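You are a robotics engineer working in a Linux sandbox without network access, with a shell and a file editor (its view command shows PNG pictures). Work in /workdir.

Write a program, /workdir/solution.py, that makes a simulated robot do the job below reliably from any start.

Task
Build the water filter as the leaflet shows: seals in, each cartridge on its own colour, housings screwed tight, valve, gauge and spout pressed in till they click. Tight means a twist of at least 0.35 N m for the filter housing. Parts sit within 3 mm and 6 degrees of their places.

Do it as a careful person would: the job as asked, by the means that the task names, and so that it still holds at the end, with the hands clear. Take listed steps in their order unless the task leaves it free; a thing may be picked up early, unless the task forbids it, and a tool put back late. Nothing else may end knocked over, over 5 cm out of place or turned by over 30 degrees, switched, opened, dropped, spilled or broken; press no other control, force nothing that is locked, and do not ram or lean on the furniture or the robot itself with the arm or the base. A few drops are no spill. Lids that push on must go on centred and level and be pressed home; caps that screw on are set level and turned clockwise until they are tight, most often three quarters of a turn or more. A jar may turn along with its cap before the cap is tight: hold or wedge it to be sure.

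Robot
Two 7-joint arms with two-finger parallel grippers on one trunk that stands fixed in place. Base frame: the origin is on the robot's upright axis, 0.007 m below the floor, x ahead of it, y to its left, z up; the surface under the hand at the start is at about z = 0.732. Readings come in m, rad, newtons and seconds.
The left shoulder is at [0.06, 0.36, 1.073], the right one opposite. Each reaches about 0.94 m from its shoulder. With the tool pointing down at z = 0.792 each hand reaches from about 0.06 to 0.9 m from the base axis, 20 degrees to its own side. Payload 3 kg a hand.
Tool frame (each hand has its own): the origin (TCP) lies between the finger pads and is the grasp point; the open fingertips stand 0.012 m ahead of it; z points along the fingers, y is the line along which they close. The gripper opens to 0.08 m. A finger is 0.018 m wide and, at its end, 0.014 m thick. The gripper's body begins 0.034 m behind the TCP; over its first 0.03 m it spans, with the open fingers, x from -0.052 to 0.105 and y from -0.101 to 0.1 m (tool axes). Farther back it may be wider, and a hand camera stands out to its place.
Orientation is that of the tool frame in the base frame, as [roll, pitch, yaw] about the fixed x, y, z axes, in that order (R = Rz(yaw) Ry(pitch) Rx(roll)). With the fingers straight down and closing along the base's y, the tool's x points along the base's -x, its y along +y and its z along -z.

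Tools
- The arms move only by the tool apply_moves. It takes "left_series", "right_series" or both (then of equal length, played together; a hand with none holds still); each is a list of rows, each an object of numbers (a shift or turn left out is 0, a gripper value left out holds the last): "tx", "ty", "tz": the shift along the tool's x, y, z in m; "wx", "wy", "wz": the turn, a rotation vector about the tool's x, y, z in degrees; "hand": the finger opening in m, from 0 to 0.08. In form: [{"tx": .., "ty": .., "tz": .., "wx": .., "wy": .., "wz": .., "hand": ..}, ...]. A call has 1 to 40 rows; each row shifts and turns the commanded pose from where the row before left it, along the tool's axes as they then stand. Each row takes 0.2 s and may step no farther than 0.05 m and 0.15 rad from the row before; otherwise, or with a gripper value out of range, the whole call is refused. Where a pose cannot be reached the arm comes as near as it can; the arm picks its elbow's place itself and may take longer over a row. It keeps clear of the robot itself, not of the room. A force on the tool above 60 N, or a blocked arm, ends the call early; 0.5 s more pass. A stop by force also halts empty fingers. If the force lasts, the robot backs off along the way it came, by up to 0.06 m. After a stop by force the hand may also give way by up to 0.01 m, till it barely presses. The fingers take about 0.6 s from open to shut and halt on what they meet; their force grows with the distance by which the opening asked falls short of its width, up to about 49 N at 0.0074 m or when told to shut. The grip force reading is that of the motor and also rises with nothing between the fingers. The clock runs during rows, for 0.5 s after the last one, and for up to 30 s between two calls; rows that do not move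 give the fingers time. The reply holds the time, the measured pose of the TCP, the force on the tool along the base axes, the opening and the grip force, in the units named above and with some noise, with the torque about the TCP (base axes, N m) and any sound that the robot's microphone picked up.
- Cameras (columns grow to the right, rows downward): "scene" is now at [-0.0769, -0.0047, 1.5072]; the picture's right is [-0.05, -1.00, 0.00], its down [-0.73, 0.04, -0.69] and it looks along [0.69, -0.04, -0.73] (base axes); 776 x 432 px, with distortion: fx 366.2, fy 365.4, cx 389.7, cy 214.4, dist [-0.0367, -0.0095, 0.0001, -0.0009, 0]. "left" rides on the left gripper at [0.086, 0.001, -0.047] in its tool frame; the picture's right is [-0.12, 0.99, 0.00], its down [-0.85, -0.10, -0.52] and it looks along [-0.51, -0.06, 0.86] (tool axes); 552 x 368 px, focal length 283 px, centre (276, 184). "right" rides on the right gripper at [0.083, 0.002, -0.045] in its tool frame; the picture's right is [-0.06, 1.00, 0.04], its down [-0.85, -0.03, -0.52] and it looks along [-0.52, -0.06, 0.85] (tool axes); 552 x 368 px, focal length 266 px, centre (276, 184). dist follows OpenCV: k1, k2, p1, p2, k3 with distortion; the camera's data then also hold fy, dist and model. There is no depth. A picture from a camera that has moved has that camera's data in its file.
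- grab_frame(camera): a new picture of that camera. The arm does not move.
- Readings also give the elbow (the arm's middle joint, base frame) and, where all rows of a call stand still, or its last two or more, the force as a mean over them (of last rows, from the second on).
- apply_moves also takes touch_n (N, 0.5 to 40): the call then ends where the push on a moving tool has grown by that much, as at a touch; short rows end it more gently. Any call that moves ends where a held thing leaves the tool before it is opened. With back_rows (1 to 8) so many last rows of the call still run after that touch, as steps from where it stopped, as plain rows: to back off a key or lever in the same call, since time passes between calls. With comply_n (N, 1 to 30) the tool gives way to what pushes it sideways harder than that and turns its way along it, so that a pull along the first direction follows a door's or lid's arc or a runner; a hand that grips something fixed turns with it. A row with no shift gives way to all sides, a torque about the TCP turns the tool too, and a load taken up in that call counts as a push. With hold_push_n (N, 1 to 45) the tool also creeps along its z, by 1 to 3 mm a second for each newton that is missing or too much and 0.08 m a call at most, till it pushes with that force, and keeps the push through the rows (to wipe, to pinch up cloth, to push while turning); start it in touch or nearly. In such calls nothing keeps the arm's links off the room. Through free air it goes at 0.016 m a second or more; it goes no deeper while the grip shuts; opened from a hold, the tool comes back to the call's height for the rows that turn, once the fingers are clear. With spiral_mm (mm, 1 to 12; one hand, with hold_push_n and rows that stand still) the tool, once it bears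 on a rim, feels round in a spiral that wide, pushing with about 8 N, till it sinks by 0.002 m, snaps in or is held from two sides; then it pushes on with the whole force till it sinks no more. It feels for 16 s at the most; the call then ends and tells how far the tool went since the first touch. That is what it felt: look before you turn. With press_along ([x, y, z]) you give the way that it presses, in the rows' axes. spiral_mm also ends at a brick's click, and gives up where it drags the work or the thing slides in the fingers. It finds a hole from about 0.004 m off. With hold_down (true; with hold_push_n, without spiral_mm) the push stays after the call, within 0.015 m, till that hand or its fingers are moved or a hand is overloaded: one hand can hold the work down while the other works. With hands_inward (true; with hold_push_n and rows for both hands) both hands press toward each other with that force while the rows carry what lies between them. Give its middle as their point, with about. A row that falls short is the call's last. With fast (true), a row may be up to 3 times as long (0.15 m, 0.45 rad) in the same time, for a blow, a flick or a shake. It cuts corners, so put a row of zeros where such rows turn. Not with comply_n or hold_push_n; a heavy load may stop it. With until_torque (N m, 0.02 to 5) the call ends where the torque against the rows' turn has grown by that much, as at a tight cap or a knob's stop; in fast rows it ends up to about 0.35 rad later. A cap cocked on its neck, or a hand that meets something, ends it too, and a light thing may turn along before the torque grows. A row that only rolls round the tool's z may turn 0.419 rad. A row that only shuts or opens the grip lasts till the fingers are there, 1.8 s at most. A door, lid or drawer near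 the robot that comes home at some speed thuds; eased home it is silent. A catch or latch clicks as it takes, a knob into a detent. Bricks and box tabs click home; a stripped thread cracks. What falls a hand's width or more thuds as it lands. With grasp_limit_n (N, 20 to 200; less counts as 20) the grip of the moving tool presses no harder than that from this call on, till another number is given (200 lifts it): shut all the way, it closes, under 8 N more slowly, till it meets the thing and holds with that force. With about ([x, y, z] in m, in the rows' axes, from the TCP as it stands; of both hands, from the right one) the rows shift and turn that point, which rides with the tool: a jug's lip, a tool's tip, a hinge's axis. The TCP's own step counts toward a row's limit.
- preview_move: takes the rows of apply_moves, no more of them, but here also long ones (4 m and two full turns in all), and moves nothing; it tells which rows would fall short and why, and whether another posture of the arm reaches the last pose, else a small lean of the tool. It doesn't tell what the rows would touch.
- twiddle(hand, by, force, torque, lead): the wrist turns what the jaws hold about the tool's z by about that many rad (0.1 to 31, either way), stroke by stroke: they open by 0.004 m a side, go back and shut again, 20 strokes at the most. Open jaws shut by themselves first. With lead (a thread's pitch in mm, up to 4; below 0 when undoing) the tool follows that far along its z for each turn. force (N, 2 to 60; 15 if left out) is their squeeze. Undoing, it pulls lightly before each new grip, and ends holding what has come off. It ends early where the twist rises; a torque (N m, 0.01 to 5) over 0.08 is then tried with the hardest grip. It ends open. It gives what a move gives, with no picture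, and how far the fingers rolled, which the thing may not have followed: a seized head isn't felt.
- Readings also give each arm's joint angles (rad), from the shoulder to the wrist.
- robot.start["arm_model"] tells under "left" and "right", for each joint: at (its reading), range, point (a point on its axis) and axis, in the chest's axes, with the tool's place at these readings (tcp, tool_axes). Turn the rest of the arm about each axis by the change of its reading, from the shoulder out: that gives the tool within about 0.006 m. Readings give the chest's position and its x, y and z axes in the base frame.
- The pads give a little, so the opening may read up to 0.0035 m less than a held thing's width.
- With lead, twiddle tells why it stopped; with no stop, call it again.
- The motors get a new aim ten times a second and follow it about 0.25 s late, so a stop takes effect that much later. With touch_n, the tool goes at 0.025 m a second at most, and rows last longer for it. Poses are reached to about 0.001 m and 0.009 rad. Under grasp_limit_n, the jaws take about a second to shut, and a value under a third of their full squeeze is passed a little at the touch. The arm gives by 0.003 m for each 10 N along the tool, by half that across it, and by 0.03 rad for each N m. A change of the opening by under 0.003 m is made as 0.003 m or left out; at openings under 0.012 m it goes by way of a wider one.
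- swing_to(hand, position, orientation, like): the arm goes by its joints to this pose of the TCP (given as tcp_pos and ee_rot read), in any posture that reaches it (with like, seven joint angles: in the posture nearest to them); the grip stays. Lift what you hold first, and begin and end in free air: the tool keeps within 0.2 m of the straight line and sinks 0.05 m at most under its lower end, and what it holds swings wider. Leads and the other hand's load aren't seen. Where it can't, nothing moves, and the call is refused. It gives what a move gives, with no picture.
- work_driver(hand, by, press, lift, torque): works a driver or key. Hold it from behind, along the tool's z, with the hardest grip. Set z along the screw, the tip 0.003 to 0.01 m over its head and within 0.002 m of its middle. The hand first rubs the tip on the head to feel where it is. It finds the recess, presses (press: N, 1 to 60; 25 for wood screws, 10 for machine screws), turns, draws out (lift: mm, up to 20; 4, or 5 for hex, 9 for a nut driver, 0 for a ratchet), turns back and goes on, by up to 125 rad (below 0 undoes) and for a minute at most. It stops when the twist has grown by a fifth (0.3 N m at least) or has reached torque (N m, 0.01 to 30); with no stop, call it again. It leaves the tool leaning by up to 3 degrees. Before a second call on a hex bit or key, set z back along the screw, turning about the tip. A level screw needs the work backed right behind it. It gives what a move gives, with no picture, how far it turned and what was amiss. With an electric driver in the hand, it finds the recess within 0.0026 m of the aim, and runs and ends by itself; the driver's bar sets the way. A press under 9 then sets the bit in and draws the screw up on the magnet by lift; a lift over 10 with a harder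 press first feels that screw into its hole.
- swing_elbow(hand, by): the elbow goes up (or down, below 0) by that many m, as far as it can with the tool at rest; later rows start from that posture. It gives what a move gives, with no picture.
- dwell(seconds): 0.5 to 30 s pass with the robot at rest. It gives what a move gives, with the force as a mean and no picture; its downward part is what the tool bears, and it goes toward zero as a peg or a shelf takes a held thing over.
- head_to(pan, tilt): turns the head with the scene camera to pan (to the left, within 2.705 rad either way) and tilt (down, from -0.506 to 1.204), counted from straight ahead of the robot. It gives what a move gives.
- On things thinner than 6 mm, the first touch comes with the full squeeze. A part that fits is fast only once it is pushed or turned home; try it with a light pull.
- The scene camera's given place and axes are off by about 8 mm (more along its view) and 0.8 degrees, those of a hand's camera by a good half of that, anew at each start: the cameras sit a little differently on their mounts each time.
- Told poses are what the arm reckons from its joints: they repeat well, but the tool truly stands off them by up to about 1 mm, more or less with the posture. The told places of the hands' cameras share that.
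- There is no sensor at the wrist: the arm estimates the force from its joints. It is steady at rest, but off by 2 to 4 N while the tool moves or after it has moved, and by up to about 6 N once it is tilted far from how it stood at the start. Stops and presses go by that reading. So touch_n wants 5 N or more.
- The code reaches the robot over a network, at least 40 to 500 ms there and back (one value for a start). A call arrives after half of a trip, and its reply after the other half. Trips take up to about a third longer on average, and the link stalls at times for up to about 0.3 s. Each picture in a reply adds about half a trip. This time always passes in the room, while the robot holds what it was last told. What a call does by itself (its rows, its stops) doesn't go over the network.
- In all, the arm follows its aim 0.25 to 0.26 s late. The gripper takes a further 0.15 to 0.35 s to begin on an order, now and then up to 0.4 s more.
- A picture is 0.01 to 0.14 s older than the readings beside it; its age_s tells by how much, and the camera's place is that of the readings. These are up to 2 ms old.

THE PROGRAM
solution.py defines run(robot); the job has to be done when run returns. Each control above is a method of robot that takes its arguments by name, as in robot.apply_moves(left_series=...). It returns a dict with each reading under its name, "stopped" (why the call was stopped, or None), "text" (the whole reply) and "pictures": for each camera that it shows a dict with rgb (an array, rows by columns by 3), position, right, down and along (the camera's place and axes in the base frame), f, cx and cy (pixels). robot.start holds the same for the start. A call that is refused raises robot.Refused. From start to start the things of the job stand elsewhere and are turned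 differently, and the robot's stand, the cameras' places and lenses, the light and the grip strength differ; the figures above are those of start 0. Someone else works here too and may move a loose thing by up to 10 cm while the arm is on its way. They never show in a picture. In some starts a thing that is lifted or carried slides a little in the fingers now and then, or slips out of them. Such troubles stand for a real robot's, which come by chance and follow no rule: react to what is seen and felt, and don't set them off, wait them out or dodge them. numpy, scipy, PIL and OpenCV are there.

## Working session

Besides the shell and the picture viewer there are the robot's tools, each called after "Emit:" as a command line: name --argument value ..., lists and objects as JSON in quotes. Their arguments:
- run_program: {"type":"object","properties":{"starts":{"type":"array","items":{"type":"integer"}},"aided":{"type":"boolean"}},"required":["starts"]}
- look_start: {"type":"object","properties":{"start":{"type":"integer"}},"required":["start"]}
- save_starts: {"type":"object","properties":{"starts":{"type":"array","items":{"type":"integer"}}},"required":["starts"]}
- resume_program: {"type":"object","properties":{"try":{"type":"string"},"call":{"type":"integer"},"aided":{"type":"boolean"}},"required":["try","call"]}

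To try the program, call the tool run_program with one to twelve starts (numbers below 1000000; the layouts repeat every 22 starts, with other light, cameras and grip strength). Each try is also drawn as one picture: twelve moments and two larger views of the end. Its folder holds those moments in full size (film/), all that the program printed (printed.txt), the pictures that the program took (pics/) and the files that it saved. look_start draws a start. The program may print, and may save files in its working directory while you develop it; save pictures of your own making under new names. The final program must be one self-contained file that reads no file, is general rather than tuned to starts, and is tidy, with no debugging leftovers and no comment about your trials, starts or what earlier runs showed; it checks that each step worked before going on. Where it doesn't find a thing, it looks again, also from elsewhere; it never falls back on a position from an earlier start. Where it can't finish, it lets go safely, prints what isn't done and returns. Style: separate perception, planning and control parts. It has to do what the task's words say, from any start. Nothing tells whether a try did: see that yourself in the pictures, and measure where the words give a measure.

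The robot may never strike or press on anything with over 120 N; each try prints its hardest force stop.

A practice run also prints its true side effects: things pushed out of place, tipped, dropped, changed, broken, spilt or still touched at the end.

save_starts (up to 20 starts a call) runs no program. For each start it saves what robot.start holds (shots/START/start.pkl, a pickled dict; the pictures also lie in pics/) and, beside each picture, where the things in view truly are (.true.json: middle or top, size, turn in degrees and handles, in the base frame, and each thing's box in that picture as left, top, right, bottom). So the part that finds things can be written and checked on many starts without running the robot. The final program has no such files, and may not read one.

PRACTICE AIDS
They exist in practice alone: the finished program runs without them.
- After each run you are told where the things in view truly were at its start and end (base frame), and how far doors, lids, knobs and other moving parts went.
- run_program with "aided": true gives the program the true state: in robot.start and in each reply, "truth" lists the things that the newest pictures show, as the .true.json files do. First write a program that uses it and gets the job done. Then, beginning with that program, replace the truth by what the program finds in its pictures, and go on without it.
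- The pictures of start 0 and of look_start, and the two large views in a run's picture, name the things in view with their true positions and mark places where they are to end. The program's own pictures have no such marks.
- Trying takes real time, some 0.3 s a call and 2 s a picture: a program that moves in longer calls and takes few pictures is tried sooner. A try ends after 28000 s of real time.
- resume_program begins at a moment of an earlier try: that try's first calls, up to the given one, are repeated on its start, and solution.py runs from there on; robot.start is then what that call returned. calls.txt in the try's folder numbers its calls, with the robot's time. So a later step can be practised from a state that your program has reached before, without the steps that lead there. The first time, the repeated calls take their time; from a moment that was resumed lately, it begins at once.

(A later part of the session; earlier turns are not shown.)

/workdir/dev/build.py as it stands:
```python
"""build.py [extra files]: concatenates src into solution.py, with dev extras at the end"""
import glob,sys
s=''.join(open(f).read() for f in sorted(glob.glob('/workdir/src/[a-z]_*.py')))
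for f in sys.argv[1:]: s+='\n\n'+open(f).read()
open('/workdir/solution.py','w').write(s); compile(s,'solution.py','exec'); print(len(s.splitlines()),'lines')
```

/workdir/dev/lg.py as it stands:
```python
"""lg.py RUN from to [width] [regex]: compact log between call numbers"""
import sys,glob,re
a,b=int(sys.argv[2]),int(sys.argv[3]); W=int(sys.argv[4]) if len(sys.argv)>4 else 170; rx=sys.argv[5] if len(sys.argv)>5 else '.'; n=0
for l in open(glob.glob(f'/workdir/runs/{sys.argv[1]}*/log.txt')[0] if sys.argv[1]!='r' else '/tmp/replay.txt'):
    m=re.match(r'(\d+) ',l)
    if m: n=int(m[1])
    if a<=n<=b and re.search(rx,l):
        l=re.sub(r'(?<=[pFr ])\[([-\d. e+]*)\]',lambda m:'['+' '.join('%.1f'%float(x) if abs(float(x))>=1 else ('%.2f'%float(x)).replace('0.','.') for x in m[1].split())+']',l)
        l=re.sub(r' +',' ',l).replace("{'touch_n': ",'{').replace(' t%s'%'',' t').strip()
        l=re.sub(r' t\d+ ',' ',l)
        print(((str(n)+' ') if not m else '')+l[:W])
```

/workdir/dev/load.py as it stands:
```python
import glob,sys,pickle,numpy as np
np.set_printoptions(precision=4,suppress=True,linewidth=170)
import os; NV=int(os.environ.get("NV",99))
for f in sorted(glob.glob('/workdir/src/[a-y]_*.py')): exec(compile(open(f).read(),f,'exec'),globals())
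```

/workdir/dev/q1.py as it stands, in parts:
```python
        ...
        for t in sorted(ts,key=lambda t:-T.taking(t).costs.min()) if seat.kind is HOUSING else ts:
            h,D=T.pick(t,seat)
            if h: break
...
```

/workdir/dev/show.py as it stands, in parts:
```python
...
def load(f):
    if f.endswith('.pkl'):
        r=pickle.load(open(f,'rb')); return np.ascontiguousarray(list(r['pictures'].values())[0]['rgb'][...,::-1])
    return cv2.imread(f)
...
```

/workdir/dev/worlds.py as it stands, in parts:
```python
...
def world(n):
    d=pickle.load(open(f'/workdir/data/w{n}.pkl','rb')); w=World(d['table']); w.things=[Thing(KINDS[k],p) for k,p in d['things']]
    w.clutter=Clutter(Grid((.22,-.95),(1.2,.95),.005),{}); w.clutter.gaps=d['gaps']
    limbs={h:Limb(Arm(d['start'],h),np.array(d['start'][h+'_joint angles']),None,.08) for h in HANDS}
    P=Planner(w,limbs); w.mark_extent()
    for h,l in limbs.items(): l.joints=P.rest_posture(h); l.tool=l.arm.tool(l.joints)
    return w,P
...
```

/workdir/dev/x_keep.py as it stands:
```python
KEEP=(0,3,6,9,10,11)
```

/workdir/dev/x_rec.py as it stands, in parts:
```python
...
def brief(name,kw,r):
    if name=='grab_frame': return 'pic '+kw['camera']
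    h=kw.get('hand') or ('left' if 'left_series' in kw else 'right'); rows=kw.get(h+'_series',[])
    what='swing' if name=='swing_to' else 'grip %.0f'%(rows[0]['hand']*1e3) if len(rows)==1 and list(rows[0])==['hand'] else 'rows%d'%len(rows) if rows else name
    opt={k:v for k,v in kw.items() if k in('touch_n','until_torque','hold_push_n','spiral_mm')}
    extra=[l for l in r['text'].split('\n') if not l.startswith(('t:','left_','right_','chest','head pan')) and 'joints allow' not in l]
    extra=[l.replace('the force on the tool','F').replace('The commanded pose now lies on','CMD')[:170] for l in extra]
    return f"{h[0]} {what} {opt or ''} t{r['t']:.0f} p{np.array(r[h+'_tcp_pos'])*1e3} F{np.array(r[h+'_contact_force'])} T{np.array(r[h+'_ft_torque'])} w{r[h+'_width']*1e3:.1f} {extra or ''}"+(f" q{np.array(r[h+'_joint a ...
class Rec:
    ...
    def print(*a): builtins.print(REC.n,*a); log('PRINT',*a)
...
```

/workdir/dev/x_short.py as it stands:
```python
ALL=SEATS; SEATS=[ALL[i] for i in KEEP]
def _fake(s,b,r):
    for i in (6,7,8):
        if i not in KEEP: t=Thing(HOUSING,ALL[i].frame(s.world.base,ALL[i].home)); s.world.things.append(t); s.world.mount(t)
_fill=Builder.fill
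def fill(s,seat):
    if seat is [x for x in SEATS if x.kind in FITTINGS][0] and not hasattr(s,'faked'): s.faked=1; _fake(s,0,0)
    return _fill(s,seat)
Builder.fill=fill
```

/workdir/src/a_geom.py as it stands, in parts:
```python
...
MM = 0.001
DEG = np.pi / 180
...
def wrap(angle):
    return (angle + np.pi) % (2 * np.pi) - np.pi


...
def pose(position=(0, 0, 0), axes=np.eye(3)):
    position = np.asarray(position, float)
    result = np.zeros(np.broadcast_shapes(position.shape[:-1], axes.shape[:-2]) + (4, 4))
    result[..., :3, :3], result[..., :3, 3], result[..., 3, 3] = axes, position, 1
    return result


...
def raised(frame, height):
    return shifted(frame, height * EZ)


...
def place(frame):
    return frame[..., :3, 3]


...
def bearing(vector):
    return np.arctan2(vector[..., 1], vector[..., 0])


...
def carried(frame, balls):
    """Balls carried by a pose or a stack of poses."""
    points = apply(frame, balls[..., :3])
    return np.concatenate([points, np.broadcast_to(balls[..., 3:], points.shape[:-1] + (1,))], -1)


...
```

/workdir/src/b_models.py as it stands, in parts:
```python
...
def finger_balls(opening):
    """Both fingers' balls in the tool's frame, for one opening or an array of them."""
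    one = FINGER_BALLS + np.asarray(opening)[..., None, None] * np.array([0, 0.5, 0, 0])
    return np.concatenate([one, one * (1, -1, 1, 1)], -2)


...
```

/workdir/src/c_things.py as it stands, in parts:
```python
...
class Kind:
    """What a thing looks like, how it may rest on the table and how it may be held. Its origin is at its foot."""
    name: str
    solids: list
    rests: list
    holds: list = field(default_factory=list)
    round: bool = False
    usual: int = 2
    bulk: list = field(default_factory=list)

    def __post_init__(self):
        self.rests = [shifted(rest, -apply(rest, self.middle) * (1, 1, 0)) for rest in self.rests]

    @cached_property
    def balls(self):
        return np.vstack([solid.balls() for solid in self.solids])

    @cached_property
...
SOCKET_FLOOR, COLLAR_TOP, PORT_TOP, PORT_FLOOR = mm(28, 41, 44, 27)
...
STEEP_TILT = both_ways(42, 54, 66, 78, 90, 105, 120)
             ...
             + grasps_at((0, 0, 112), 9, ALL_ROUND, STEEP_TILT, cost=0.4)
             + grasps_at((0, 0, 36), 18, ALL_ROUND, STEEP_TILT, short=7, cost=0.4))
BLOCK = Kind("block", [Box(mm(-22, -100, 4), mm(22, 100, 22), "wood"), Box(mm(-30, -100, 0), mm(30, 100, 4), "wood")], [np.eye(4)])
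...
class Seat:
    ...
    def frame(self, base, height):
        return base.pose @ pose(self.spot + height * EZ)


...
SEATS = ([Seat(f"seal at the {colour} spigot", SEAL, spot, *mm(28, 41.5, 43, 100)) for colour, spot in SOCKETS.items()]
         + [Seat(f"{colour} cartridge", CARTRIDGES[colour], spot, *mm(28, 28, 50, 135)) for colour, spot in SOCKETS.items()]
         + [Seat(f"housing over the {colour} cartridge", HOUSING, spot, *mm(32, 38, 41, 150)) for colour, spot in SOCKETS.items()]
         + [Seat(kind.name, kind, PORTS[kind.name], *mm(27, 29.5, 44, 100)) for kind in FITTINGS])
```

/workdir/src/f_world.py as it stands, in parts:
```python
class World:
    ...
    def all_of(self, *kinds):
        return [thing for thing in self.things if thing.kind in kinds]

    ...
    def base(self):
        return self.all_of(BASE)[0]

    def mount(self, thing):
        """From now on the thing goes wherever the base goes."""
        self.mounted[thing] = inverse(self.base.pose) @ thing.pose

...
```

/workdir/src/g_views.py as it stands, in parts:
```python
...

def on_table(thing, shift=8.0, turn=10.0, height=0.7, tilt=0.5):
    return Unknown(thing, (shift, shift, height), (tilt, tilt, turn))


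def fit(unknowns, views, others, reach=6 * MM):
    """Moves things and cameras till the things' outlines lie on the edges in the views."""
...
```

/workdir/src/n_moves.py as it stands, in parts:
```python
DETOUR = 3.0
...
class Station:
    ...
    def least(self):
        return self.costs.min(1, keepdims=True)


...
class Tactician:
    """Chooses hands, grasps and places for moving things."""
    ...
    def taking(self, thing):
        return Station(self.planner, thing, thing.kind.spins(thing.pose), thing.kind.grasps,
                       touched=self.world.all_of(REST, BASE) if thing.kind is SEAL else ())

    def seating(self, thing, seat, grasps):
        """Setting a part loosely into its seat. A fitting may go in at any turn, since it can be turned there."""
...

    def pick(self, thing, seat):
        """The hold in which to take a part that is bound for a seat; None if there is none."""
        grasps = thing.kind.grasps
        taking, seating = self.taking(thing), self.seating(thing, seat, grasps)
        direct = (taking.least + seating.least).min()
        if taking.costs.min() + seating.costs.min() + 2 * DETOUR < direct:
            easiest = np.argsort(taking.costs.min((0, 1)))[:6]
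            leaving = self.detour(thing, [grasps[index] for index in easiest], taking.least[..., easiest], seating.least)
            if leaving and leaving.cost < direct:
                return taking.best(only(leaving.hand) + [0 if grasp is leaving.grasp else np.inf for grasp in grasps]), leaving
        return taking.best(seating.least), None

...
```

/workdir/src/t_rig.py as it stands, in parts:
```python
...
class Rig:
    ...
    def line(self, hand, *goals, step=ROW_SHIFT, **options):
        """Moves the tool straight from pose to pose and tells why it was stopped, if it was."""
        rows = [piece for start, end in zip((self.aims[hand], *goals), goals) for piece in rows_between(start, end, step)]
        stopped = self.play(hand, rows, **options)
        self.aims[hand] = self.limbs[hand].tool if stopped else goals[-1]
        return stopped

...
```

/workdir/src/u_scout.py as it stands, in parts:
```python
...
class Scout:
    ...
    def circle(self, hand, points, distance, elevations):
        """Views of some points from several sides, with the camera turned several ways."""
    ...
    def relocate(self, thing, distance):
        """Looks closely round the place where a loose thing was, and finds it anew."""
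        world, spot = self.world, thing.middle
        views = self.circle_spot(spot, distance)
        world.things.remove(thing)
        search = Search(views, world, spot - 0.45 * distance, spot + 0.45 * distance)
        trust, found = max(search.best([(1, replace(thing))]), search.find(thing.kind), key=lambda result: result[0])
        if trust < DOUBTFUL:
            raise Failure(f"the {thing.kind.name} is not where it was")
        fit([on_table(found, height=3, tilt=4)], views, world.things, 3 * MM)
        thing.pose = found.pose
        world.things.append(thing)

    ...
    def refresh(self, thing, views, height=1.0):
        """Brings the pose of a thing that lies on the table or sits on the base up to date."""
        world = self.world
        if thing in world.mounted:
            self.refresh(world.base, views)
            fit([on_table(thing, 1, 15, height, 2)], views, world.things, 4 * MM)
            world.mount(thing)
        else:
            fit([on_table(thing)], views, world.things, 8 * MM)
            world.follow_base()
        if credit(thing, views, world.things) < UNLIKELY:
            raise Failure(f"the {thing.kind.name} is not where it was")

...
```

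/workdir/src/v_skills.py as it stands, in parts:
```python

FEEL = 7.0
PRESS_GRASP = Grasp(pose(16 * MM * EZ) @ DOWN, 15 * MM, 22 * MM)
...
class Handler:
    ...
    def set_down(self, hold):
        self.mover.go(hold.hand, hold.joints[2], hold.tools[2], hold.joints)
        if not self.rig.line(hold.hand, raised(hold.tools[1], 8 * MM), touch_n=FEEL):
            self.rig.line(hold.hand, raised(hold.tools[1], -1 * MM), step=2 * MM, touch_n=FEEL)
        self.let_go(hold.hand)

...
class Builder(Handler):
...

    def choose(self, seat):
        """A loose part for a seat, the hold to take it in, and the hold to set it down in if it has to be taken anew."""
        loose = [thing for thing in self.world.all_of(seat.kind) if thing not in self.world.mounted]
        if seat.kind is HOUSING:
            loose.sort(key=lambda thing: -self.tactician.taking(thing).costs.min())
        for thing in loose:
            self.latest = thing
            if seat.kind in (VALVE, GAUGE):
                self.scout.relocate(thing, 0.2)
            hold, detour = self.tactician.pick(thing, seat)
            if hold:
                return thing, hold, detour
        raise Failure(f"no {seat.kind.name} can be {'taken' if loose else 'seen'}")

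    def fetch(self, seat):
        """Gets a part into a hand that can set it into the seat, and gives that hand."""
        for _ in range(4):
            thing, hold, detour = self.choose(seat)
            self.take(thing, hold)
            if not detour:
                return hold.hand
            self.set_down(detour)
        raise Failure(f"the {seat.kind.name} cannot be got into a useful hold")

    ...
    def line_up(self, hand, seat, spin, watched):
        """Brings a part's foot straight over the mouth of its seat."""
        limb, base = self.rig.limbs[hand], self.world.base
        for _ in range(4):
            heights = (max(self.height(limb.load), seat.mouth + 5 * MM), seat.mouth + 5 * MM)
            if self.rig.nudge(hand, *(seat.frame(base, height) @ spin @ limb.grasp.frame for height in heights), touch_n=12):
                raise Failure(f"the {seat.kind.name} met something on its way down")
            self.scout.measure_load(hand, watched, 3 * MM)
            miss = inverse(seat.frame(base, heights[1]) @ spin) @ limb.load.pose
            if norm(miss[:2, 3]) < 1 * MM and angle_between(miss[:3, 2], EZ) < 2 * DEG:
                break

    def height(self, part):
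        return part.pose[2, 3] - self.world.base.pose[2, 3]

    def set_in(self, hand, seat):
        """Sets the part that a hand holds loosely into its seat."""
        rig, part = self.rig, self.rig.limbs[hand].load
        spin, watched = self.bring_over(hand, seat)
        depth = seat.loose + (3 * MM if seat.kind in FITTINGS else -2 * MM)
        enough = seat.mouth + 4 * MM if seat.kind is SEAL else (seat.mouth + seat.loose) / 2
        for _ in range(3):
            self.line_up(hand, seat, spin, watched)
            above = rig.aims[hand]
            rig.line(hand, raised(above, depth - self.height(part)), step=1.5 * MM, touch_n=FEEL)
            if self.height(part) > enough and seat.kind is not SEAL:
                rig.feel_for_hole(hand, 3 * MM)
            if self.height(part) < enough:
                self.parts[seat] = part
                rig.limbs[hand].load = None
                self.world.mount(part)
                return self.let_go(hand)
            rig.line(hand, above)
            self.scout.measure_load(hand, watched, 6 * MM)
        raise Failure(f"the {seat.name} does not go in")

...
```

```bash
cd /workdir && sed -i "s/and 'joints allow' not in l\]/and 'joints allow' not in l and 'stops so far' not in l]/" dev/x_rec.py && python dev/lg.py 027 150 400 230 'relocate|pick|PRINT|refresh valve' | head -40; python - <<'E'
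import json,glob
for n in range(22):
    for f in glob.glob(f'/workdir/shots/{n}/**/*.true.json',recursive=True):
        d=json.load(open(f)); d=d if isinstance(d,list) else d.get('things',d)
        o=[(t['name'],t.get('tilt'),t.get('yaw'),t.get('size')) for t in d if 'valve' in t['name'] or 'gauge' in t['name']]
        if len(o)==2: print(n,o); break
E
```

```text
162 relocate valve moved [.16 .57 -1.3] 4.1deg TE [-.04 -.12 .10] yaw -168.0 tilt 90
162 pick ['right tilt 90 w33 cost 0.9', 'right tilt 90 w33 cost 10.2']
165 refresh valve moved [.01 .60 .18] 0.6deg sup 0.67 like 0.84 TE [-.05 -.71 -.08] yaw -168.0 tilt 90
179 relocate valve moved [1.3 -.38 -.84] 5.4deg TE [-.82 .57 -.76] yaw 176.0 tilt 90
179 pick ['right tilt 78 w10 cost 1.3', 'right tilt 78 w10 cost 11.1']
182 refresh valve moved [-.30 .65 .13] 0.4deg sup 0.71 like 0.86 TE [-.53 -.09 -.89] yaw 176.0 tilt 90
196 relocate valve moved [-.02 -1.1 -1.4] 6.0deg TE [.03 -.26 -.69] yaw 80.0 tilt 90
196 pick ['right tilt 78 w10 cost 1.3', 'right tilt 78 w10 cost 11.0']
199 refresh valve moved [-.55 .19 -.00] 0.3deg sup 0.72 like 0.90 TE [.59 -.45 -.69] yaw 80.0 tilt 90
213 relocate valve moved [.60 -.76 -1.2] 4.2deg TE [-.31 -.31 -.78] yaw 89.0 tilt 90
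213 pick ['right tilt 90 w33 cost 0.8', 'right tilt 90 w33 cost 10.1']
216 refresh valve moved [.92 -.69 .02] 1.6deg sup 0.73 like 0.89 TE [-1.2 .37 -.80] yaw 89.0 tilt 90
224 PRINT valve: the valve cannot be got into a useful hold
259 relocate valve moved [.39 .08 -.69] 3.0deg TE [-.80 -.23 -.87] yaw 89.0 tilt 90
259 pick ['right tilt 78 w33 cost 0.8', 'right tilt 78 w33 cost 10.1']
262 refresh valve moved [-.62 .04 .03] 0.3deg sup 0.74 like 0.92 TE [-.18 -.26 -.90] yaw 89.0 tilt 90
276 relocate valve moved [.86 .49 -1.0] 5.0deg TE [-.46 -1.3 -.76] yaw 176.0 tilt 90
276 pick ['right tilt 78 w10 cost 1.3', 'right tilt 78 w10 cost 11.1']
279 refresh valve moved [-.04 -.77 .01] 0.2deg sup 0.69 like 0.83 TE [-.43 -.56 -.77] yaw 176.0 tilt 90
293 relocate valve moved [1.4 .64 -1.4] 5.9deg TE [-.78 -.11 -.57] yaw 176.0 tilt 90
293 pick ['right tilt 78 w10 cost 1.3', 'right tilt 78 w10 cost 11.1']
296 refresh valve moved [-.26 .95 -.00] 0.1deg sup 0.73 like 0.88 TE [-.52 -1.1 -.57] yaw 176.0 tilt 90
310 relocate valve moved [1.9 -.50 -1.7] 5.1deg TE [-1.2 -.03 -.68] yaw 176.0 tilt 90
310 pick ['right tilt 78 w10 cost 1.3', 'right tilt 78 w10 cost 11.1']
313 refresh valve moved [-.27 -.22 .09] 0.2deg sup 0.69 like 0.85 TE [-.89 .18 -.77] yaw 176.0 tilt 90
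321 PRINT valve: the valve cannot be got into a useful hold
355 relocate valve moved [.12 -.06 -1.1] 5.6deg TE [-.45 -.54 -.77] yaw 176.0 tilt 90
355 pick ['right tilt 78 w10 cost 1.3', 'right tilt 78 w10 cost 11.1']
358 refresh valve moved [-.28 -.25 .03] 0.2deg sup 0.69 like 0.84 TE [-.17 -.29 -.80] yaw 176.0 tilt 90
372 relocate valve moved [1.1 .03 -1.5] 5.5deg TE [-.49 -.45 -.68] yaw 176.0 tilt 90
372 pick ['right tilt 78 w10 cost 1.3', 'right tilt 78 w10 cost 11.1']
375 refresh valve moved [.22 -.49 .08] 0.3deg sup 0.71 like 0.84 TE [-.70 .04 -.76] yaw 176.0 tilt 90
388 relocate valve moved [3.1 -10.0 -26.5] 3.0deg TE [-1.9 -.37 -.55] yaw 175.0 tilt 90
388 pick ['right tilt 78 w33 cost 0.8', 'right tilt 78 w33 cost 10.1']
391 refresh valve moved [-.85 -.48 .27] 0.1deg sup 0.75 like 0.90 TE [-1.1 .11 -.82] yaw 175.0 tilt 90
0 [('inlet valve', 90, -130.0, [0.033, 0.018, 0.053]), ('pressure gauge', 66, 140.0, [0.034, 0.034, 0.044])]
1 [('inlet valve', 90, 98.0, [0.033, 0.018, 0.053]), ('pressure gauge', 66, 101.0, [0.034, 0.034, 0.044])]
2 [('inlet valve', 90, 69.0, [0.033, 0.018, 0.053]), ('pressure gauge', 66, 33.0, [0.034, 0.034, 0.044])]
3 [('inlet valve', 90, -94.0, [0.033, 0.018, 0.053]), ('pressure gauge', 66, -2.0, [0.034, 0.034, 0.044])]
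4 [('inlet valve', 90, -97.0, [0.033, 0.018, 0.053]), ('pressure gauge', 92, -114.0, [0.034, 0.034, 0.044])]
5 [('inlet valve', 90, 27.0, [0.033, 0.018, 0.053]), ('pressure gauge', 66, 132.0, [0.034, 0.034, 0.044])]
6 [('inlet valve', 90, -95.0, [0.033, 0.018, 0.053]), ('pressure gauge', 66, -73.0, [0.034, 0.034, 0.044])]
7 [('inlet valve', 90, -90.0, [0.033, 0.018, 0.053]), ('pressure gauge', 66, -59.0, [0.034, 0.034, 0.044])]
8 [('inlet valve', 90, -72.0, [0.033, 0.018, 0.053]), ('pressure gauge', 65, -105.0, [0.034, 0.034, 0.044])]
9 [('inlet valve', 90, 19.0, [0.033, 0.018, 0.053]), ('pressure gauge', 66, 101.0, [0.034, 0.034, 0.044])]
10 [('inlet valve', 90, 165.0, [0.033, 0.018, 0.053]), ('pressure gauge', 92, -25.0, [0.034, 0.034, 0.044])]
11 [('inlet valve', 90, -162.0, [0.033, 0.018, 0.053]), ('pressure gauge', 66, -127.0, [0.034, 0.034, 0.044])]
12 [('inlet valve', 90, -98.0, [0.033, 0.018, 0.053]), ('pressure gauge', 66, -140.0, [0.034, 0.034, 0.044])]
13 [('inlet valve', 90, -148.0, [0.033, 0.018, 0.053]), ('pressure gauge', 66, 151.0, [0.034, 0.034, 0.044])]
14 [('inlet valve', 90, 64.0, [0.033, 0.018, 0.053]), ('pressure gauge', 66, 2.0, [0.034, 0.034, 0.044])]
15 [('inlet valve', 90, 43.0, [0.033, 0.018, 0.053]), ('pressure gauge', 66, -44.0, [0.034, 0.034, 0.044])]
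16 [('inlet valve', 90, -115.0, [0.033, 0.018, 0.053]), ('pressure gauge', 65, -163.0, [0.034, 0.034, 0.044])]
17 [('inlet valve', 90, 56.0, [0.033, 0.018, 0.053]), ('pressure gauge', 65, -56.0, [0.034, 0.034, 0.044])]
18 [('inlet valve', 90, -168.0, [0.033, 0.018, 0.053]), ('pressure gauge', 66, -68.0, [0.034, 0.034, 0.044])]
19 [('inlet valve', 90, -118.0, [0.033, 0.018, 0.053]), ('pressure gauge', 66, 18.0, [0.034, 0.034, 0.044])]
20 [('inlet valve', 90, -55.0, [0.033, 0.018, 0.053]), ('pressure gauge', 66, -111.0, [0.034, 0.034, 0.044])]
21 [('inlet valve', 90, -68.0, [0.033, 0.018, 0.053]), ('pressure gauge', 66, -173.0, [0.034, 0.034, 0.044])]
```

```bash
cd /workdir/dev && cat > q4.py <<'E'
from worlds import *
for n in map(int,sys.argv[2:]):
    w,P=world(n); T=Tactician(P)
    for seat in SEATS[:9]:
        t=[t for t in w.all_of(seat.kind) if t not in w.mounted][0]; t.pose=seat.frame(w.base,seat.home); w.mount(t)
    seat=SEATS[int(sys.argv[1])]; t=w.all_of(seat.kind)[0]; G=t.kind.grasps
    print(n,'base',place(w.base.pose),bearing(w.base.pose[:3,0])/DEG,'thing',t.middle,t.pose[2,:3],bearing(t.pose[:3,2])/DEG)
    ta,se=T.taking(t),T.seating(t,seat,G)
    for i,g in enumerate(G):
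        a,b=ta.least[:,0,i],se.least[:,0,i]
        if np.isfinite(a).any() or b.min()<5: print(i,'w%.0f'%(g.width*1e3),np.round(g.frame[:3,2],1),np.round(g.frame[:3,0],1),np.round(a,1),np.round(b,1),(wrap(circle(24))[se.costs[:,:,i].argmin(1)]/DEG).round())
E
OMP_NUM_THREADS=1 python q4.py 9 18; cat vis.py | head -30
```

```text
18 base [0.4832 0.163  0.7156] -17.120205164605046 thing [ 0.4265 -0.0321  0.724 ] [-0.0004  1.     -0.0011] 101.93586146350877
5 w18 [ 0.5  0.  -0.9] [-0.9  0.  -0.5] [inf inf] [4.1 3.4] [105. 105.]
6 w18 [ 0.3  0.  -0.9] [-0.9  0.  -0.3] [inf inf] [5.1 3.8] [105.  30.]
12 w18 [-0.7  0.  -0.7] [-0.7  0.   0.7] [inf inf] [4.6 5.2] [-75. -75.]
13 w18 [-0.8  0.  -0.6] [-0.6  0.   0.8] [inf inf] [3.3 3.9] [-75. -75.]
14 w18 [-0.9  0.  -0.4] [-0.4  0.   0.9] [inf inf] [3.3 3.9] [-60. -75.]
22 w18 [-0.5  0.  -0.9] [ 0.9 -0.  -0.5] [inf inf] [3.8 3.2] [-75. -75.]
23 w18 [-0.3  0.  -0.9] [ 0.9 -0.  -0.3] [inf inf] [4.9 3.7] [-75. -75.]
27 w18 [ 0.3 -0.  -0.9] [ 0.9 -0.   0.3] [inf inf] [6.4 4.9] [15. 15.]
29 w18 [ 0.7 -0.  -0.7] [ 0.7 -0.   0.7] [inf inf] [4.9 5.4] [105.  30.]
30 w18 [ 0.8 -0.  -0.6] [ 0.6 -0.   0.8] [inf inf] [3.5 4.1] [105. 105.]
31 w18 [ 0.9 -0.  -0.4] [ 0.4 -0.   0.9] [inf inf] [3.6 4.2] [105. 105.]
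41 w18 [-0.7  0.  -0.7] [-0.7  0.   0.7] [inf inf] [4.  4.4] [-75. -60.]
42 w18 [-0.8  0.  -0.6] [-0.6  0.   0.8] [inf inf] [3.5 3.9] [-60. -60.]
43 w18 [-0.9  0.  -0.4] [-0.4  0.   0.9] [inf inf] [3.4 4.1] [-60. -75.]
55 w18 [ 0.7 -0.  -0.7] [ 0.7 -0.   0.7] [inf inf] [4.3 4.9] [105. 105.]
56 w18 [ 0.8 -0.  -0.6] [ 0.6 -0.   0.8] [inf inf] [3.7 4.3] [105. 105.]
57 w18 [ 0.9 -0.  -0.4] [ 0.4 -0.   0.9] [inf inf] [3.8 4.4] [105. 105.]
67 w33 [ 0.   0.5 -0.9] [-0.  -0.9 -0.5] [inf inf] [3.5 1.5] [15.  0.]
68 w33 [ 0.   0.3 -0.9] [-0.  -0.9 -0.3] [inf inf] [3.9 1. ] [15.  0.]
69 w33 [ 0.   0.2 -1. ] [-0.  -1.  -0.2] [inf inf] [5.2 3.5] [15. 15.]
72 w33 [-0.  -0.3 -0.9] [-0.  -0.9  0.3] [inf inf] [6.2 4.6] [105. 105.]
75 w33 [-0.  -0.8 -0.6] [-0.  -0.6  0.8] [inf inf] [4.3 4.8] [-165. -165.]
76 w33 [-0.  -0.9 -0.4] [-0.  -0.4  0.9] [inf inf] [4.3 4.9] [-165. -165.]
84 w33 [-0.  -0.5 -0.9] [ 0.   0.9 -0.5] [inf inf] [5.  4.3] [-165. -165.]
85 w33 [-0.  -0.3 -0.9] [ 0.   0.9 -0.3] [inf inf] [6.2 4. ] [105. 120.]
86 w33 [-0.  -0.2 -1. ] [ 0.   1.  -0.2] [inf inf] [inf 4.7] [  0. 120.]
89 w33 [ 0.   0.3 -0.9] [0.  0.9 0.3] [inf inf] [5.  4.9] [30. 30.]
90 w33 [ 0.   0.5 -0.9] [0.  0.9 0.5] [inf inf] [3.9 4.1] [30. 30.]
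91 w33 [ 0.   0.7 -0.7] [0.  0.7 0.7] [inf inf] [3.2 3.1] [15.  0.]
92 w33 [ 0.   0.8 -0.6] [0.  0.6 0.8] [inf inf] [2.1 3.5] [ 0. 30.]
93 w33 [ 0.   0.9 -0.4] [0.  0.4 0.9] [inf inf] [1.4 3.6] [ 0. 15.]
104 w33 [-0.  -0.8 -0.6] [-0.  -0.6  0.8] [inf inf] [4.4 4.9] [-165. -165.]
105 w33 [-0.  -0.9 -0.4] [-0.  -0.4  0.9] [4.4 2.3] [4.4 5. ] [-150. -165.]
106 w33 [-0.  -1.  -0.2] [-0.  -0.2  1. ] [2.8 2. ] [inf inf] [0. 0.]
107 w33 [-0. -1. -0.] [-0. -0.  1.] [1.  1.6] [inf inf] [0. 0.]
108 w33 [-0.  -1.   0.3] [0.  0.3 1. ] [1.1 1.1] [inf inf] [0. 0.]
109 w33 [-0.  -0.9  0.5] [0.  0.5 0.9] [1.2 1.3] [inf inf] [0. 0.]
111 w33 [-0.  -1.   0.3] [-0.  -0.3 -1. ] [1.2 1. ] [inf inf] [0. 0.]
112 w33 [-0. -1. -0.] [ 0.  0. -1.] [1.1 1. ] [inf inf] [0. 0.]
113 w33 [-0.  -1.  -0.2] [ 0.   0.2 -1. ] [2. 1.] [inf inf] [0. 0.]
114 w33 [-0.  -0.9 -0.4] [ 0.   0.4 -0.9] [1.4 0.9] [inf inf] [0. 0.]
115 w33 [-0.  -0.8 -0.6] [ 0.   0.6 -0.8] [1.4 0.9] [inf inf] [0. 0.]
117 w33 [ 0.   0.7 -0.7] [0.  0.7 0.7] [inf inf] [2.3 2.3] [0. 0.]
118 w33 [ 0.   0.8 -0.6] [0.  0.6 0.8] [inf inf] [2.1 3.6] [ 0. 30.]
119 w33 [ 0.   0.9 -0.4] [0.  0.4 0.9] [inf inf] [1.6 3.7] [ 0. 15.]
136 w10 [-0.  -1.  -0.2] [-0.  -0.2  1. ] [1.7 2.7] [inf inf] [0. 0.]
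137 w10 [-0. -1. -0.] [-0. -0.  1.] [1.5 2. ] [inf inf] [0. 0.]
138 w10 [-0.  -1.   0.3] [0.  0.3 1. ] [1.6 1.6] [inf inf] [0. 0.]
139 w10 [-0.  -0.9  0.5] [0.  0.5 0.9] [1.7 1.8] [inf inf] [0. 0.]
149 w10 [-0.  -1.   0.3] [-0.  -0.3 -1. ] [1.7 1.6] [inf inf] [0. 0.]
150 w10 [-0. -1. -0.] [ 0.  0. -1.] [1.6 1.5] [inf inf] [0. 0.]
151 w10 [-0.  -1.  -0.2] [ 0.   0.2 -1. ] [2.  1.5] [inf inf] [0. 0.]
from load import *
import time
def survey(n):
    d=pickle.load(open(f'/workdir/data/s{n}.pkl','rb')); arms={h:Arm(d['start'],h) for h in HANDS}
    cams={h:Camera(d['mounts'][h]) for h in HANDS}; views=[]
    for c,p,l in d['views'][1:]:
        L={h:Limb(arms[h],*l[h]) for h in HANDS}
        views.append(View(p,cams[c],np.vstack([carried(L[c].tool,finger_balls(L[c].opening)),L[other(c)].balls()])))
    G=Grid((.42,-.4),(.85,.35),.01).points(.73).reshape(-1,3)
    for c in cams.values():
        px=[v.rgb[tuple(v.project(G[v.shows(G)])[0].astype(int).T[::-1])] for v in views if v.camera is c]; c.grey=np.median(np.vstack(px),0)
    return d,cams,views
def draw(v,things,sc=1,crop=None,others=None):
    im=cv2.resize(np.clip(v.rgb/v.camera.grey*95,0,255).astype(np.uint8)[...,::-1],None,fx=sc,fy=sc,interpolation=cv2.INTER_CUBIC)
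    for t in things:
        l=outline(t,place(v.pose),max(.002,5/sc*norm(t.middle-place(v.pose))/v.focal),others or things); l=l[v.shows(l.points)]
        for p in (v.project(l.points)[0]+.5)*sc-.5:
            x,y=int(round(p[0])),int(round(p[1])); im[y:y+1+(sc>1),x:x+1+(sc>1)]=(0,255,0)
    if crop is not None:
        c=((v.project(crop[0])[0]+.5)*sc).astype(int); r=crop[1]; im=np.pad(im,((r,r),(r,r),(0,0))); c=np.clip(c,0,[552*sc-1,368*sc-1]).astype(int); im=im[c[1]:c[1]+2*r,c[0]:c[0]+2*r]
    return cv2.resize(im,(552*sc,368*sc)) if crop is None else im
def sheet(ims,f,nc=3):
    ims=list(ims)
    while len(ims)%nc: ims.append(ims[0]*0)
    cv2.imwrite(f,np.vstack([np.hstack(ims[i:i+nc]) for i in range(0,len(ims),nc)]))
NAMES={'base':BASE,'red seal':SEAL,'white sed':CARTRIDGES['white'],'black carb':CARTRIDGES['black'],'orange min':CARTRIDGES['orange'],'housing':HOUSING,'valve':VALVE,'gauge':GAUGE,'spout':SPOUT,'block':BLOCK,'rest':REST,'leaflet':LEAFLET}
def truths(d,kind): return [t for t in d['truth'] for k,v in NAMES.items() if v is kind and k in t['name']]
```

```bash
cd /workdir && ls runs/027*/ runs/027*/film | head -40
```

```text
runs/027_start18/:
calls.txt
film
film.png
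log.txt
pics
printed.txt
rec.pkl
solution.py

runs/027_start18/film:
00_0s.png
01_25s.png
02_83s.png
03_109s.png
04_141s.png
05_181s.png
06_255s.png
07_319s.png
08_403s.png
09_502s.png
10_711s.png
11_807s.png
```

```bash
cd /workdir && python - <<'E'
import re
def sub(f,a,b,n=1):
    s=open(f).read(); assert s.count(a)>=1,(f,a); assert n==0 or s.count(a)==n,(f,a,s.count(a)); open(f,'w').write(s.replace(a,b))
open('dev/ed.py','w').write('''def sub(f,a,b,n=1):
    import glob
    f=glob.glob('/workdir/src/'+f+'_*.py')[0] if len(f)==1 else f
    s=open(f).read(); assert s.count(a)>=1,(f,a); assert n==0 or s.count(a)==n,(f,a,s.count(a)); open(f,'w').write(s.replace(a,b))
def cut(f,a,b,new):
    """replaces from the start of a up to the start of b"""
    import glob
    f=glob.glob('/workdir/src/'+f+'_*.py')[0] if len(f)==1 else f
    s=open(f).read(); assert s.count(a)==1,(f,a,s.count(a)); i=s.index(a); j=s.index(b,i+1) if b else len(s); open(f,'w').write(s[:i]+new+s[j:])
''')
import sys; sys.path.insert(0,'dev')
from ed import *
sub('g','height=0.7, tilt=0.5','height=0.7, tilt=0.05')
sub('u','''        fit([on_table(found, height=3, tilt=4)], views, world.things, 3 * MM)
''','')
sub('u','fit([on_table(thing)], views, world.things, 8 * MM)','fit([on_table(thing, tilt=thing.kind.wobble)], views, world.things, 8 * MM)')
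sub('c','''    usual: int = 2
''','''    usual: int = 2
    wobble: float = 0.05
''')
sub('c','ALL_ROUND, STEEP_TILT, short=7, cost=0.4))','ALL_ROUND, STEEP_TILT, short=7, cost=0.4), wobble=1)')
sub('n','''    def pick(self, thing, seat):
        """The hold in which to take a part that is bound for a seat; None if there is none."""''','''    def pick(self, thing, seat, reluctance):
        """The hold in which to take a part that is bound for a seat, and the one to set it down in if that is better by far enough."""''')
sub('n','direct = (taking.least + seating.least).min()','direct = (taking.least + seating.least).min() - reluctance')
sub('v','def choose(self, seat):','def choose(self, seat, reluctance):')
sub('v','self.tactician.pick(thing, seat)','self.tactician.pick(thing, seat, reluctance)')
sub('v','''        for _ in range(4):
            thing, hold, detour = self.choose(seat)''','''        for detours in range(4):
            thing, hold, detour = self.choose(seat, DETOUR * detours)''')
sub('v','''        if not self.rig.line(hold.hand, raised(hold.tools[1], 8 * MM), touch_n=FEEL):
            self.rig.line(hold.hand, raised(hold.tools[1], -1 * MM), step=2 * MM, touch_n=FEEL)
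''','''        self.rig.line(hold.hand, raised(hold.tools[1], 8 * MM), touch_n=BUMP)
        self.rig.line(hold.hand, raised(hold.tools[1], -1 * MM), step=2 * MM, touch_n=FEEL)
''')
sub('v','FEEL = 7.0','FEEL, BUMP = 7.0, 12.0')
sub('v','touch_n=12','touch_n=BUMP')
sub('v','''            rig.line(hand, raised(above, depth - self.height(part)), step=1.5 * MM, touch_n=FEEL)
''','''            rig.line(hand, raised(above, max(depth - self.height(part), -self.finger_room(hand))), step=1.5 * MM, touch_n=FEEL)
''')
sub('v','''    def set_in(self, hand, seat):''','''    def finger_room(self, hand):
        """How far a hand may sink before its fingers come close to the collars."""
        limb = self.rig.limbs[hand]
        balls = carried(limb.tool, finger_balls(limb.opening))
        return (balls[:, 2] - balls[:, 3]).min() - self.world.table - COLLAR_TOP - 2 * MM

    def set_in(self, hand, seat):''')
E
sed -i 's/T.pick(t,seat)/T.pick(t,seat,0)/' dev/q1.py
echo "KEEP=(9,10,11)" > dev/x_keep.py; python dev/build.py dev/x_rec.py dev/x_keep.py dev/x_short.py
```

```text
2333 lines
```

Emit:
run_program --starts '[18]' --aided true

```text
start 18: the program ran to its end; ended at 278 s after 138 calls; force stops 0; side effects: none; picture: runs/028_start18/film.png
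truly, at the start (base frame, m): filter base middle [0.484, 0.163, 0.741], turned -17.0 degrees; red seal middle [0.716, 0.19, 0.732], turned -15.0 degrees; white sediment cartridge middle [0.594, 0.327, 0.766], turned 53.0 degrees; red seal middle [0.714, 0.105, 0.732], turned -22.0 degrees; black carbon cartridge middle [0.751, 0.28, 0.766], turned 26.0 degrees; red seal middle [0.708, 0.013, 0.732], turned -166.0 degrees; orange mineral cartridge middle [0.666, 0.326, 0.766], turned 112.0 degrees; filter housing middle [0.632, -0.047, 0.744], turned 70.0 degrees; filter housing middle [0.439, -0.257, 0.744], turned -77.0 degrees; filter housing middle [0.819, -0.105, 0.78], turned 152.0 degrees; inlet valve middle [0.425, -0.031, 0.724], turned -168.0 degrees; pressure gauge middle [0.741, -0.086, 0.729], turned -68.0 degrees; swan neck spout middle [0.746, -0.222, 0.799], turned -90.0 degrees; fittings block middle [0.676, -0.191, 0.727], turned -90.0 degrees; cardamom cup middle [0.592, 0.399, 0.733], turned 51.0 degrees; chilli cup middle [0.68, 0.455, 0.733], turned -53.0 degrees
truly, at the end (base frame, m): filter base middle [0.484, 0.163, 0.741], turned -17.0 degrees; red seal middle [0.716, 0.19, 0.732], turned -15.0 degrees; white sediment cartridge middle [0.594, 0.327, 0.766], turned 53.0 degrees; red seal middle [0.714, 0.105, 0.732], turned -22.0 degrees; black carbon cartridge middle [0.751, 0.28, 0.766], turned 26.0 degrees; red seal middle [0.708, 0.013, 0.732], turned -166.0 degrees; orange mineral cartridge middle [0.666, 0.326, 0.766], turned 112.0 degrees; filter housing middle [0.632, -0.047, 0.744], turned 70.0 degrees; filter housing middle [0.439, -0.257, 0.744], turned -77.0 degrees; filter housing middle [0.819, -0.105, 0.78], turned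 152.0 degrees; inlet valve middle [0.368, 0.155, 0.772], turned 179.0 degrees; pressure gauge middle [0.741, -0.086, 0.729], turned -68.0 degrees; swan neck spout middle [0.746, -0.222, 0.799], turned -90.0 degrees; cardamom cup middle [0.592, 0.399, 0.733], turned 51.0 degrees; seal rest middle [0.715, 0.101, 0.723], turned -93.0 degrees
72 valve: no hand can turn the valve
106 valve: no hand can turn the valve
138 valve: no hand can turn the valve
138 Traceback (most recent call last):
  File "solution.py", line 2317, in run
    try: _run(REC)
         ~~~~^^^^^
  File "solution.py", line 2261, in run
    Builder(robot).build()
    ~~~~~~~~~~~~~~~~~~~~^^
  File "solution.py", line 2251, in build
    self.attempt(seat)
    ~~~~~~~~~~~~^^^^^^
  File "solution.py", line 2246, in attempt
    raise Failure(f"the {seat.name} could not be fitted")
<run_path>.Failure: the valve could not be fitted

138 real 248 cpu 64
```

```bash
cd /workdir && python dev/lg.py 028 38 75 250
```

```text
38 pic left
39 l swing p[486.5 132.8 902.3] F[.30 2.1 1.5] T[-0.27 0.06 0.03] w80.0 q[ 0.12 0.11 0.41 2.43 -0.44 0.67 -3.07]
40 pic left
41 l swing p[490.7 190.5 910.3] F[.40 1.9 1.4] T[-0.1 0.04 0.18] w80.0 q[0.18 0.08 0.17 2.41 0.09 0.81 0.39]
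42 pic left
42 cams ['[ 1.87 -1.22 -1.51] r[.27 -.10 .12]', '[ 1.82 3.67 -7.76] r[-.08 -.42 .37]'] table 0.7169 TE [.49 .04 .62] yaw -17.0 tilt 0
42 ===== valve
43 l swing p[299.6 500.3 1157.0] F[1.3 1.9 .30] T[-0.22 0.06 0.18] w80.0 q[-0.28 -0.94 -0.18 2.61 -0.14 1.46 0.83]
44 r swing p[438.6 -33.6 860.6] F[1.1 .20 .00] T[0.12 0.11 0.17] w80.0 q[0.33 0.24 0.34 2.4 0.25 0.52 1.2 ]
45 pic right
46 r swing p[467.9 -78.4 844.5] F[-.80 1.6 .50] T[ 0.24 -0.09 0.08] w80.0 q[ 0.18 0.39 0.3 2.2 0.43 0.91 -1.42]
47 pic right
48 r swing p[476.2 -6.7 848.4] F[.00 1.6 -1.6] T[0. 0.03 0.08] w80.0 q[ 0.31 0.57 0.43 1.89 -0.27 1.15 -2.52]
49 pic right
49 found valve 0.62 [426.5 -30.8 725.0]
49 found valve 0.61 [426.5 -30.8 725.2]
49 relocate valve moved [.89 1.0 .64] 0.6deg TE [-.34 -.28 -1.0] yaw -168.0 tilt 90
49 pick ['right tilt 66 w33 cost 7.5', None]
50 r grip 47 p[476.4 -7.0 848.4] F[.10 1.5 -1.9] T[-0.01 0.05 0.09] w46.9
51 r swing p[455.8 -13.0 831.6] F[2.4 -.50 -.90] T[ 0.04 0.21 -0.08] w46.9 q[ 0.04 0.68 0.84 2.02 -0.92 1.22 -3.1 ]
52 r swing p[418.8 2.3 786.2] F[1.7 .20 .20] T[0.12 0.14 0.15] w46.9 q[-0.04 0.86 0.97 2.06 -1.12 1.23 -3.29]
53 pic right
53 refresh valve moved [-.05 .21 .14] 1.2deg sup 0.68 like 0.90 TE [-.29 -.47 -1.2] yaw -168.0 tilt 90
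54 r rows2 {7.0} p[422.4 -21.1 731.8] F[1.4 -.60 -.20] T[0.02 0.15 0.21] w46.9
55 r grip 0 p[423.5 -21.5 731.5] F[.60 -.60 -1.0] T[0. 0.06 0.17] w31.7
56 r rows5 p[423.4 -21.7 801.5] F[2.2 -.50 -1.4] T[-0.1 0.17 -0.16] w31.7
57 r swing p[253.6 41.7 837.8] F[-2.0 3.7 -1.8] T[0.08 0.02 0.19] w31.7 q[ 0.1 0.54 0.74 2.3 0.53 0.99 -1.5 ]
58 r swing p[365.0 75.3 885.2] F[-1.6 -.90 3.5] T[-0.22 -0.31 -0.27] w31.7 q[0.31 0.27 0.49 2.46 2.2 0.76 0.29]
59 r swing p[367.5 148.3 852.5] F[-1.8 -3.0 2.4] T[-0.03 -0.31 -0.4 ] w31.7 q[0.73 0.45 0.19 2.25 2.31 0.76 0.3 ]
60 l swing p[403.6 285.3 821.0] F[2.1 1.5 1.8] T[ 0.28 -0.03 -0.16] w80.0 q[-0.09 0.4 -0.09 2.45 0.91 1.31 -1.89]
61 pic left
62 pic right
62 load slid [-.22 .23 .51] r[5.7 .35 -3.4] in base [-115.3 -44.6 98.7] r[.62 .48 -158.4] sup [.59 .69 .55 .70] d [.22 .14] TE [.36 .56 .13] yaw -174.0 tilt 0 | base 6 0.42 -0.09] yaw -17.0 tilt 0
63 r rows3 {12.0} p[368.0 148.0 802.9] F[-1.5 -.80 1.1] T[ 0.09 -0.08 -0.21] w31.7
64 pic left
65 pic right
65 load slid [.32 .08 -.09] r[1.1 .38 -.38] in base [-115.0 -43.5 49.6] r[-.48 .83 -163.9] sup [.70 .71 .56 .68] d [.22 .14] TE [.61 .43 .18] yaw 180.0 tilt 1 | base 1 0.27 -0.48] yaw -17.0 tilt 0
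66 r rows12 {7.0} p[368.2 148.1 785.6] F[-1.7 -2.0 3.2] T[ 0.07 -0.24 -0.09] w31.7
67 r grip 41 p[368.3 148.1 785.8] F[-.70 -1.8 3.5] T[ 0.05 -0.29 0.02] w40.7
68 r rows2 p[359.6 93.6 810.3] F[-2.1 -.40 2.2] T[ 0.03 -0.17 -0.18] w40.7
69 pic right
70 r swing p[358.2 127.8 915.4] F[-.40 -.20 1.6] T[-0.05 -0.12 -0.04] w40.7 q[ 0.53 0.3 0.4 2.17 0.69 0.72 -2.32]
71 r swing p[381.4 128.9 886.6] F[1.0 -.10 .60] T[0.08 0.02 0.13] w40.7 q[ 0.49 0.41 0.47 2.1 0.11 0.67 -3.15]
72 pic right
72 refresh base moved [.63 1.0 -1.3] 0.1deg sup 0.67 like 0.83 TE [-.22 -.76 .80] yaw -17.0 tilt 0
72 refresh valve moved [-.60 .49 -5.7] 1.3deg sup 0.75 like 0.93 [-115.4 -43.9 27.3] r[.97 1.4 -163.0] TE [-.07 -.58 1.6] yaw 179.0 tilt 0
72 PRINT valve: no hand can turn the valve
73 r swing p[498.5 -243.7 1083.1] F[3.6 .30 .20] T[ 0.08 0.39 -0.15] w40.7 q[ 0.23 -0.29 0.06 2.35 -0.08 1.08 -2.28]
74 r swing p[299.5 -500.5 1157.0] F[-.20 .60 .50] T[0.1 0.16 0.12] w40.7 q[-0.04 -0.98 -0.34 2.6 -0.27 1.5 -1.42]
75 l swing p[431.2 288.2 862.8] F[1.1 1.3 1.0] T[ 0.21 -0.16 -0.25] w80.0 q[-0.09 0.28 -0.09 2.45 0.91 1.31 -1.89]
```

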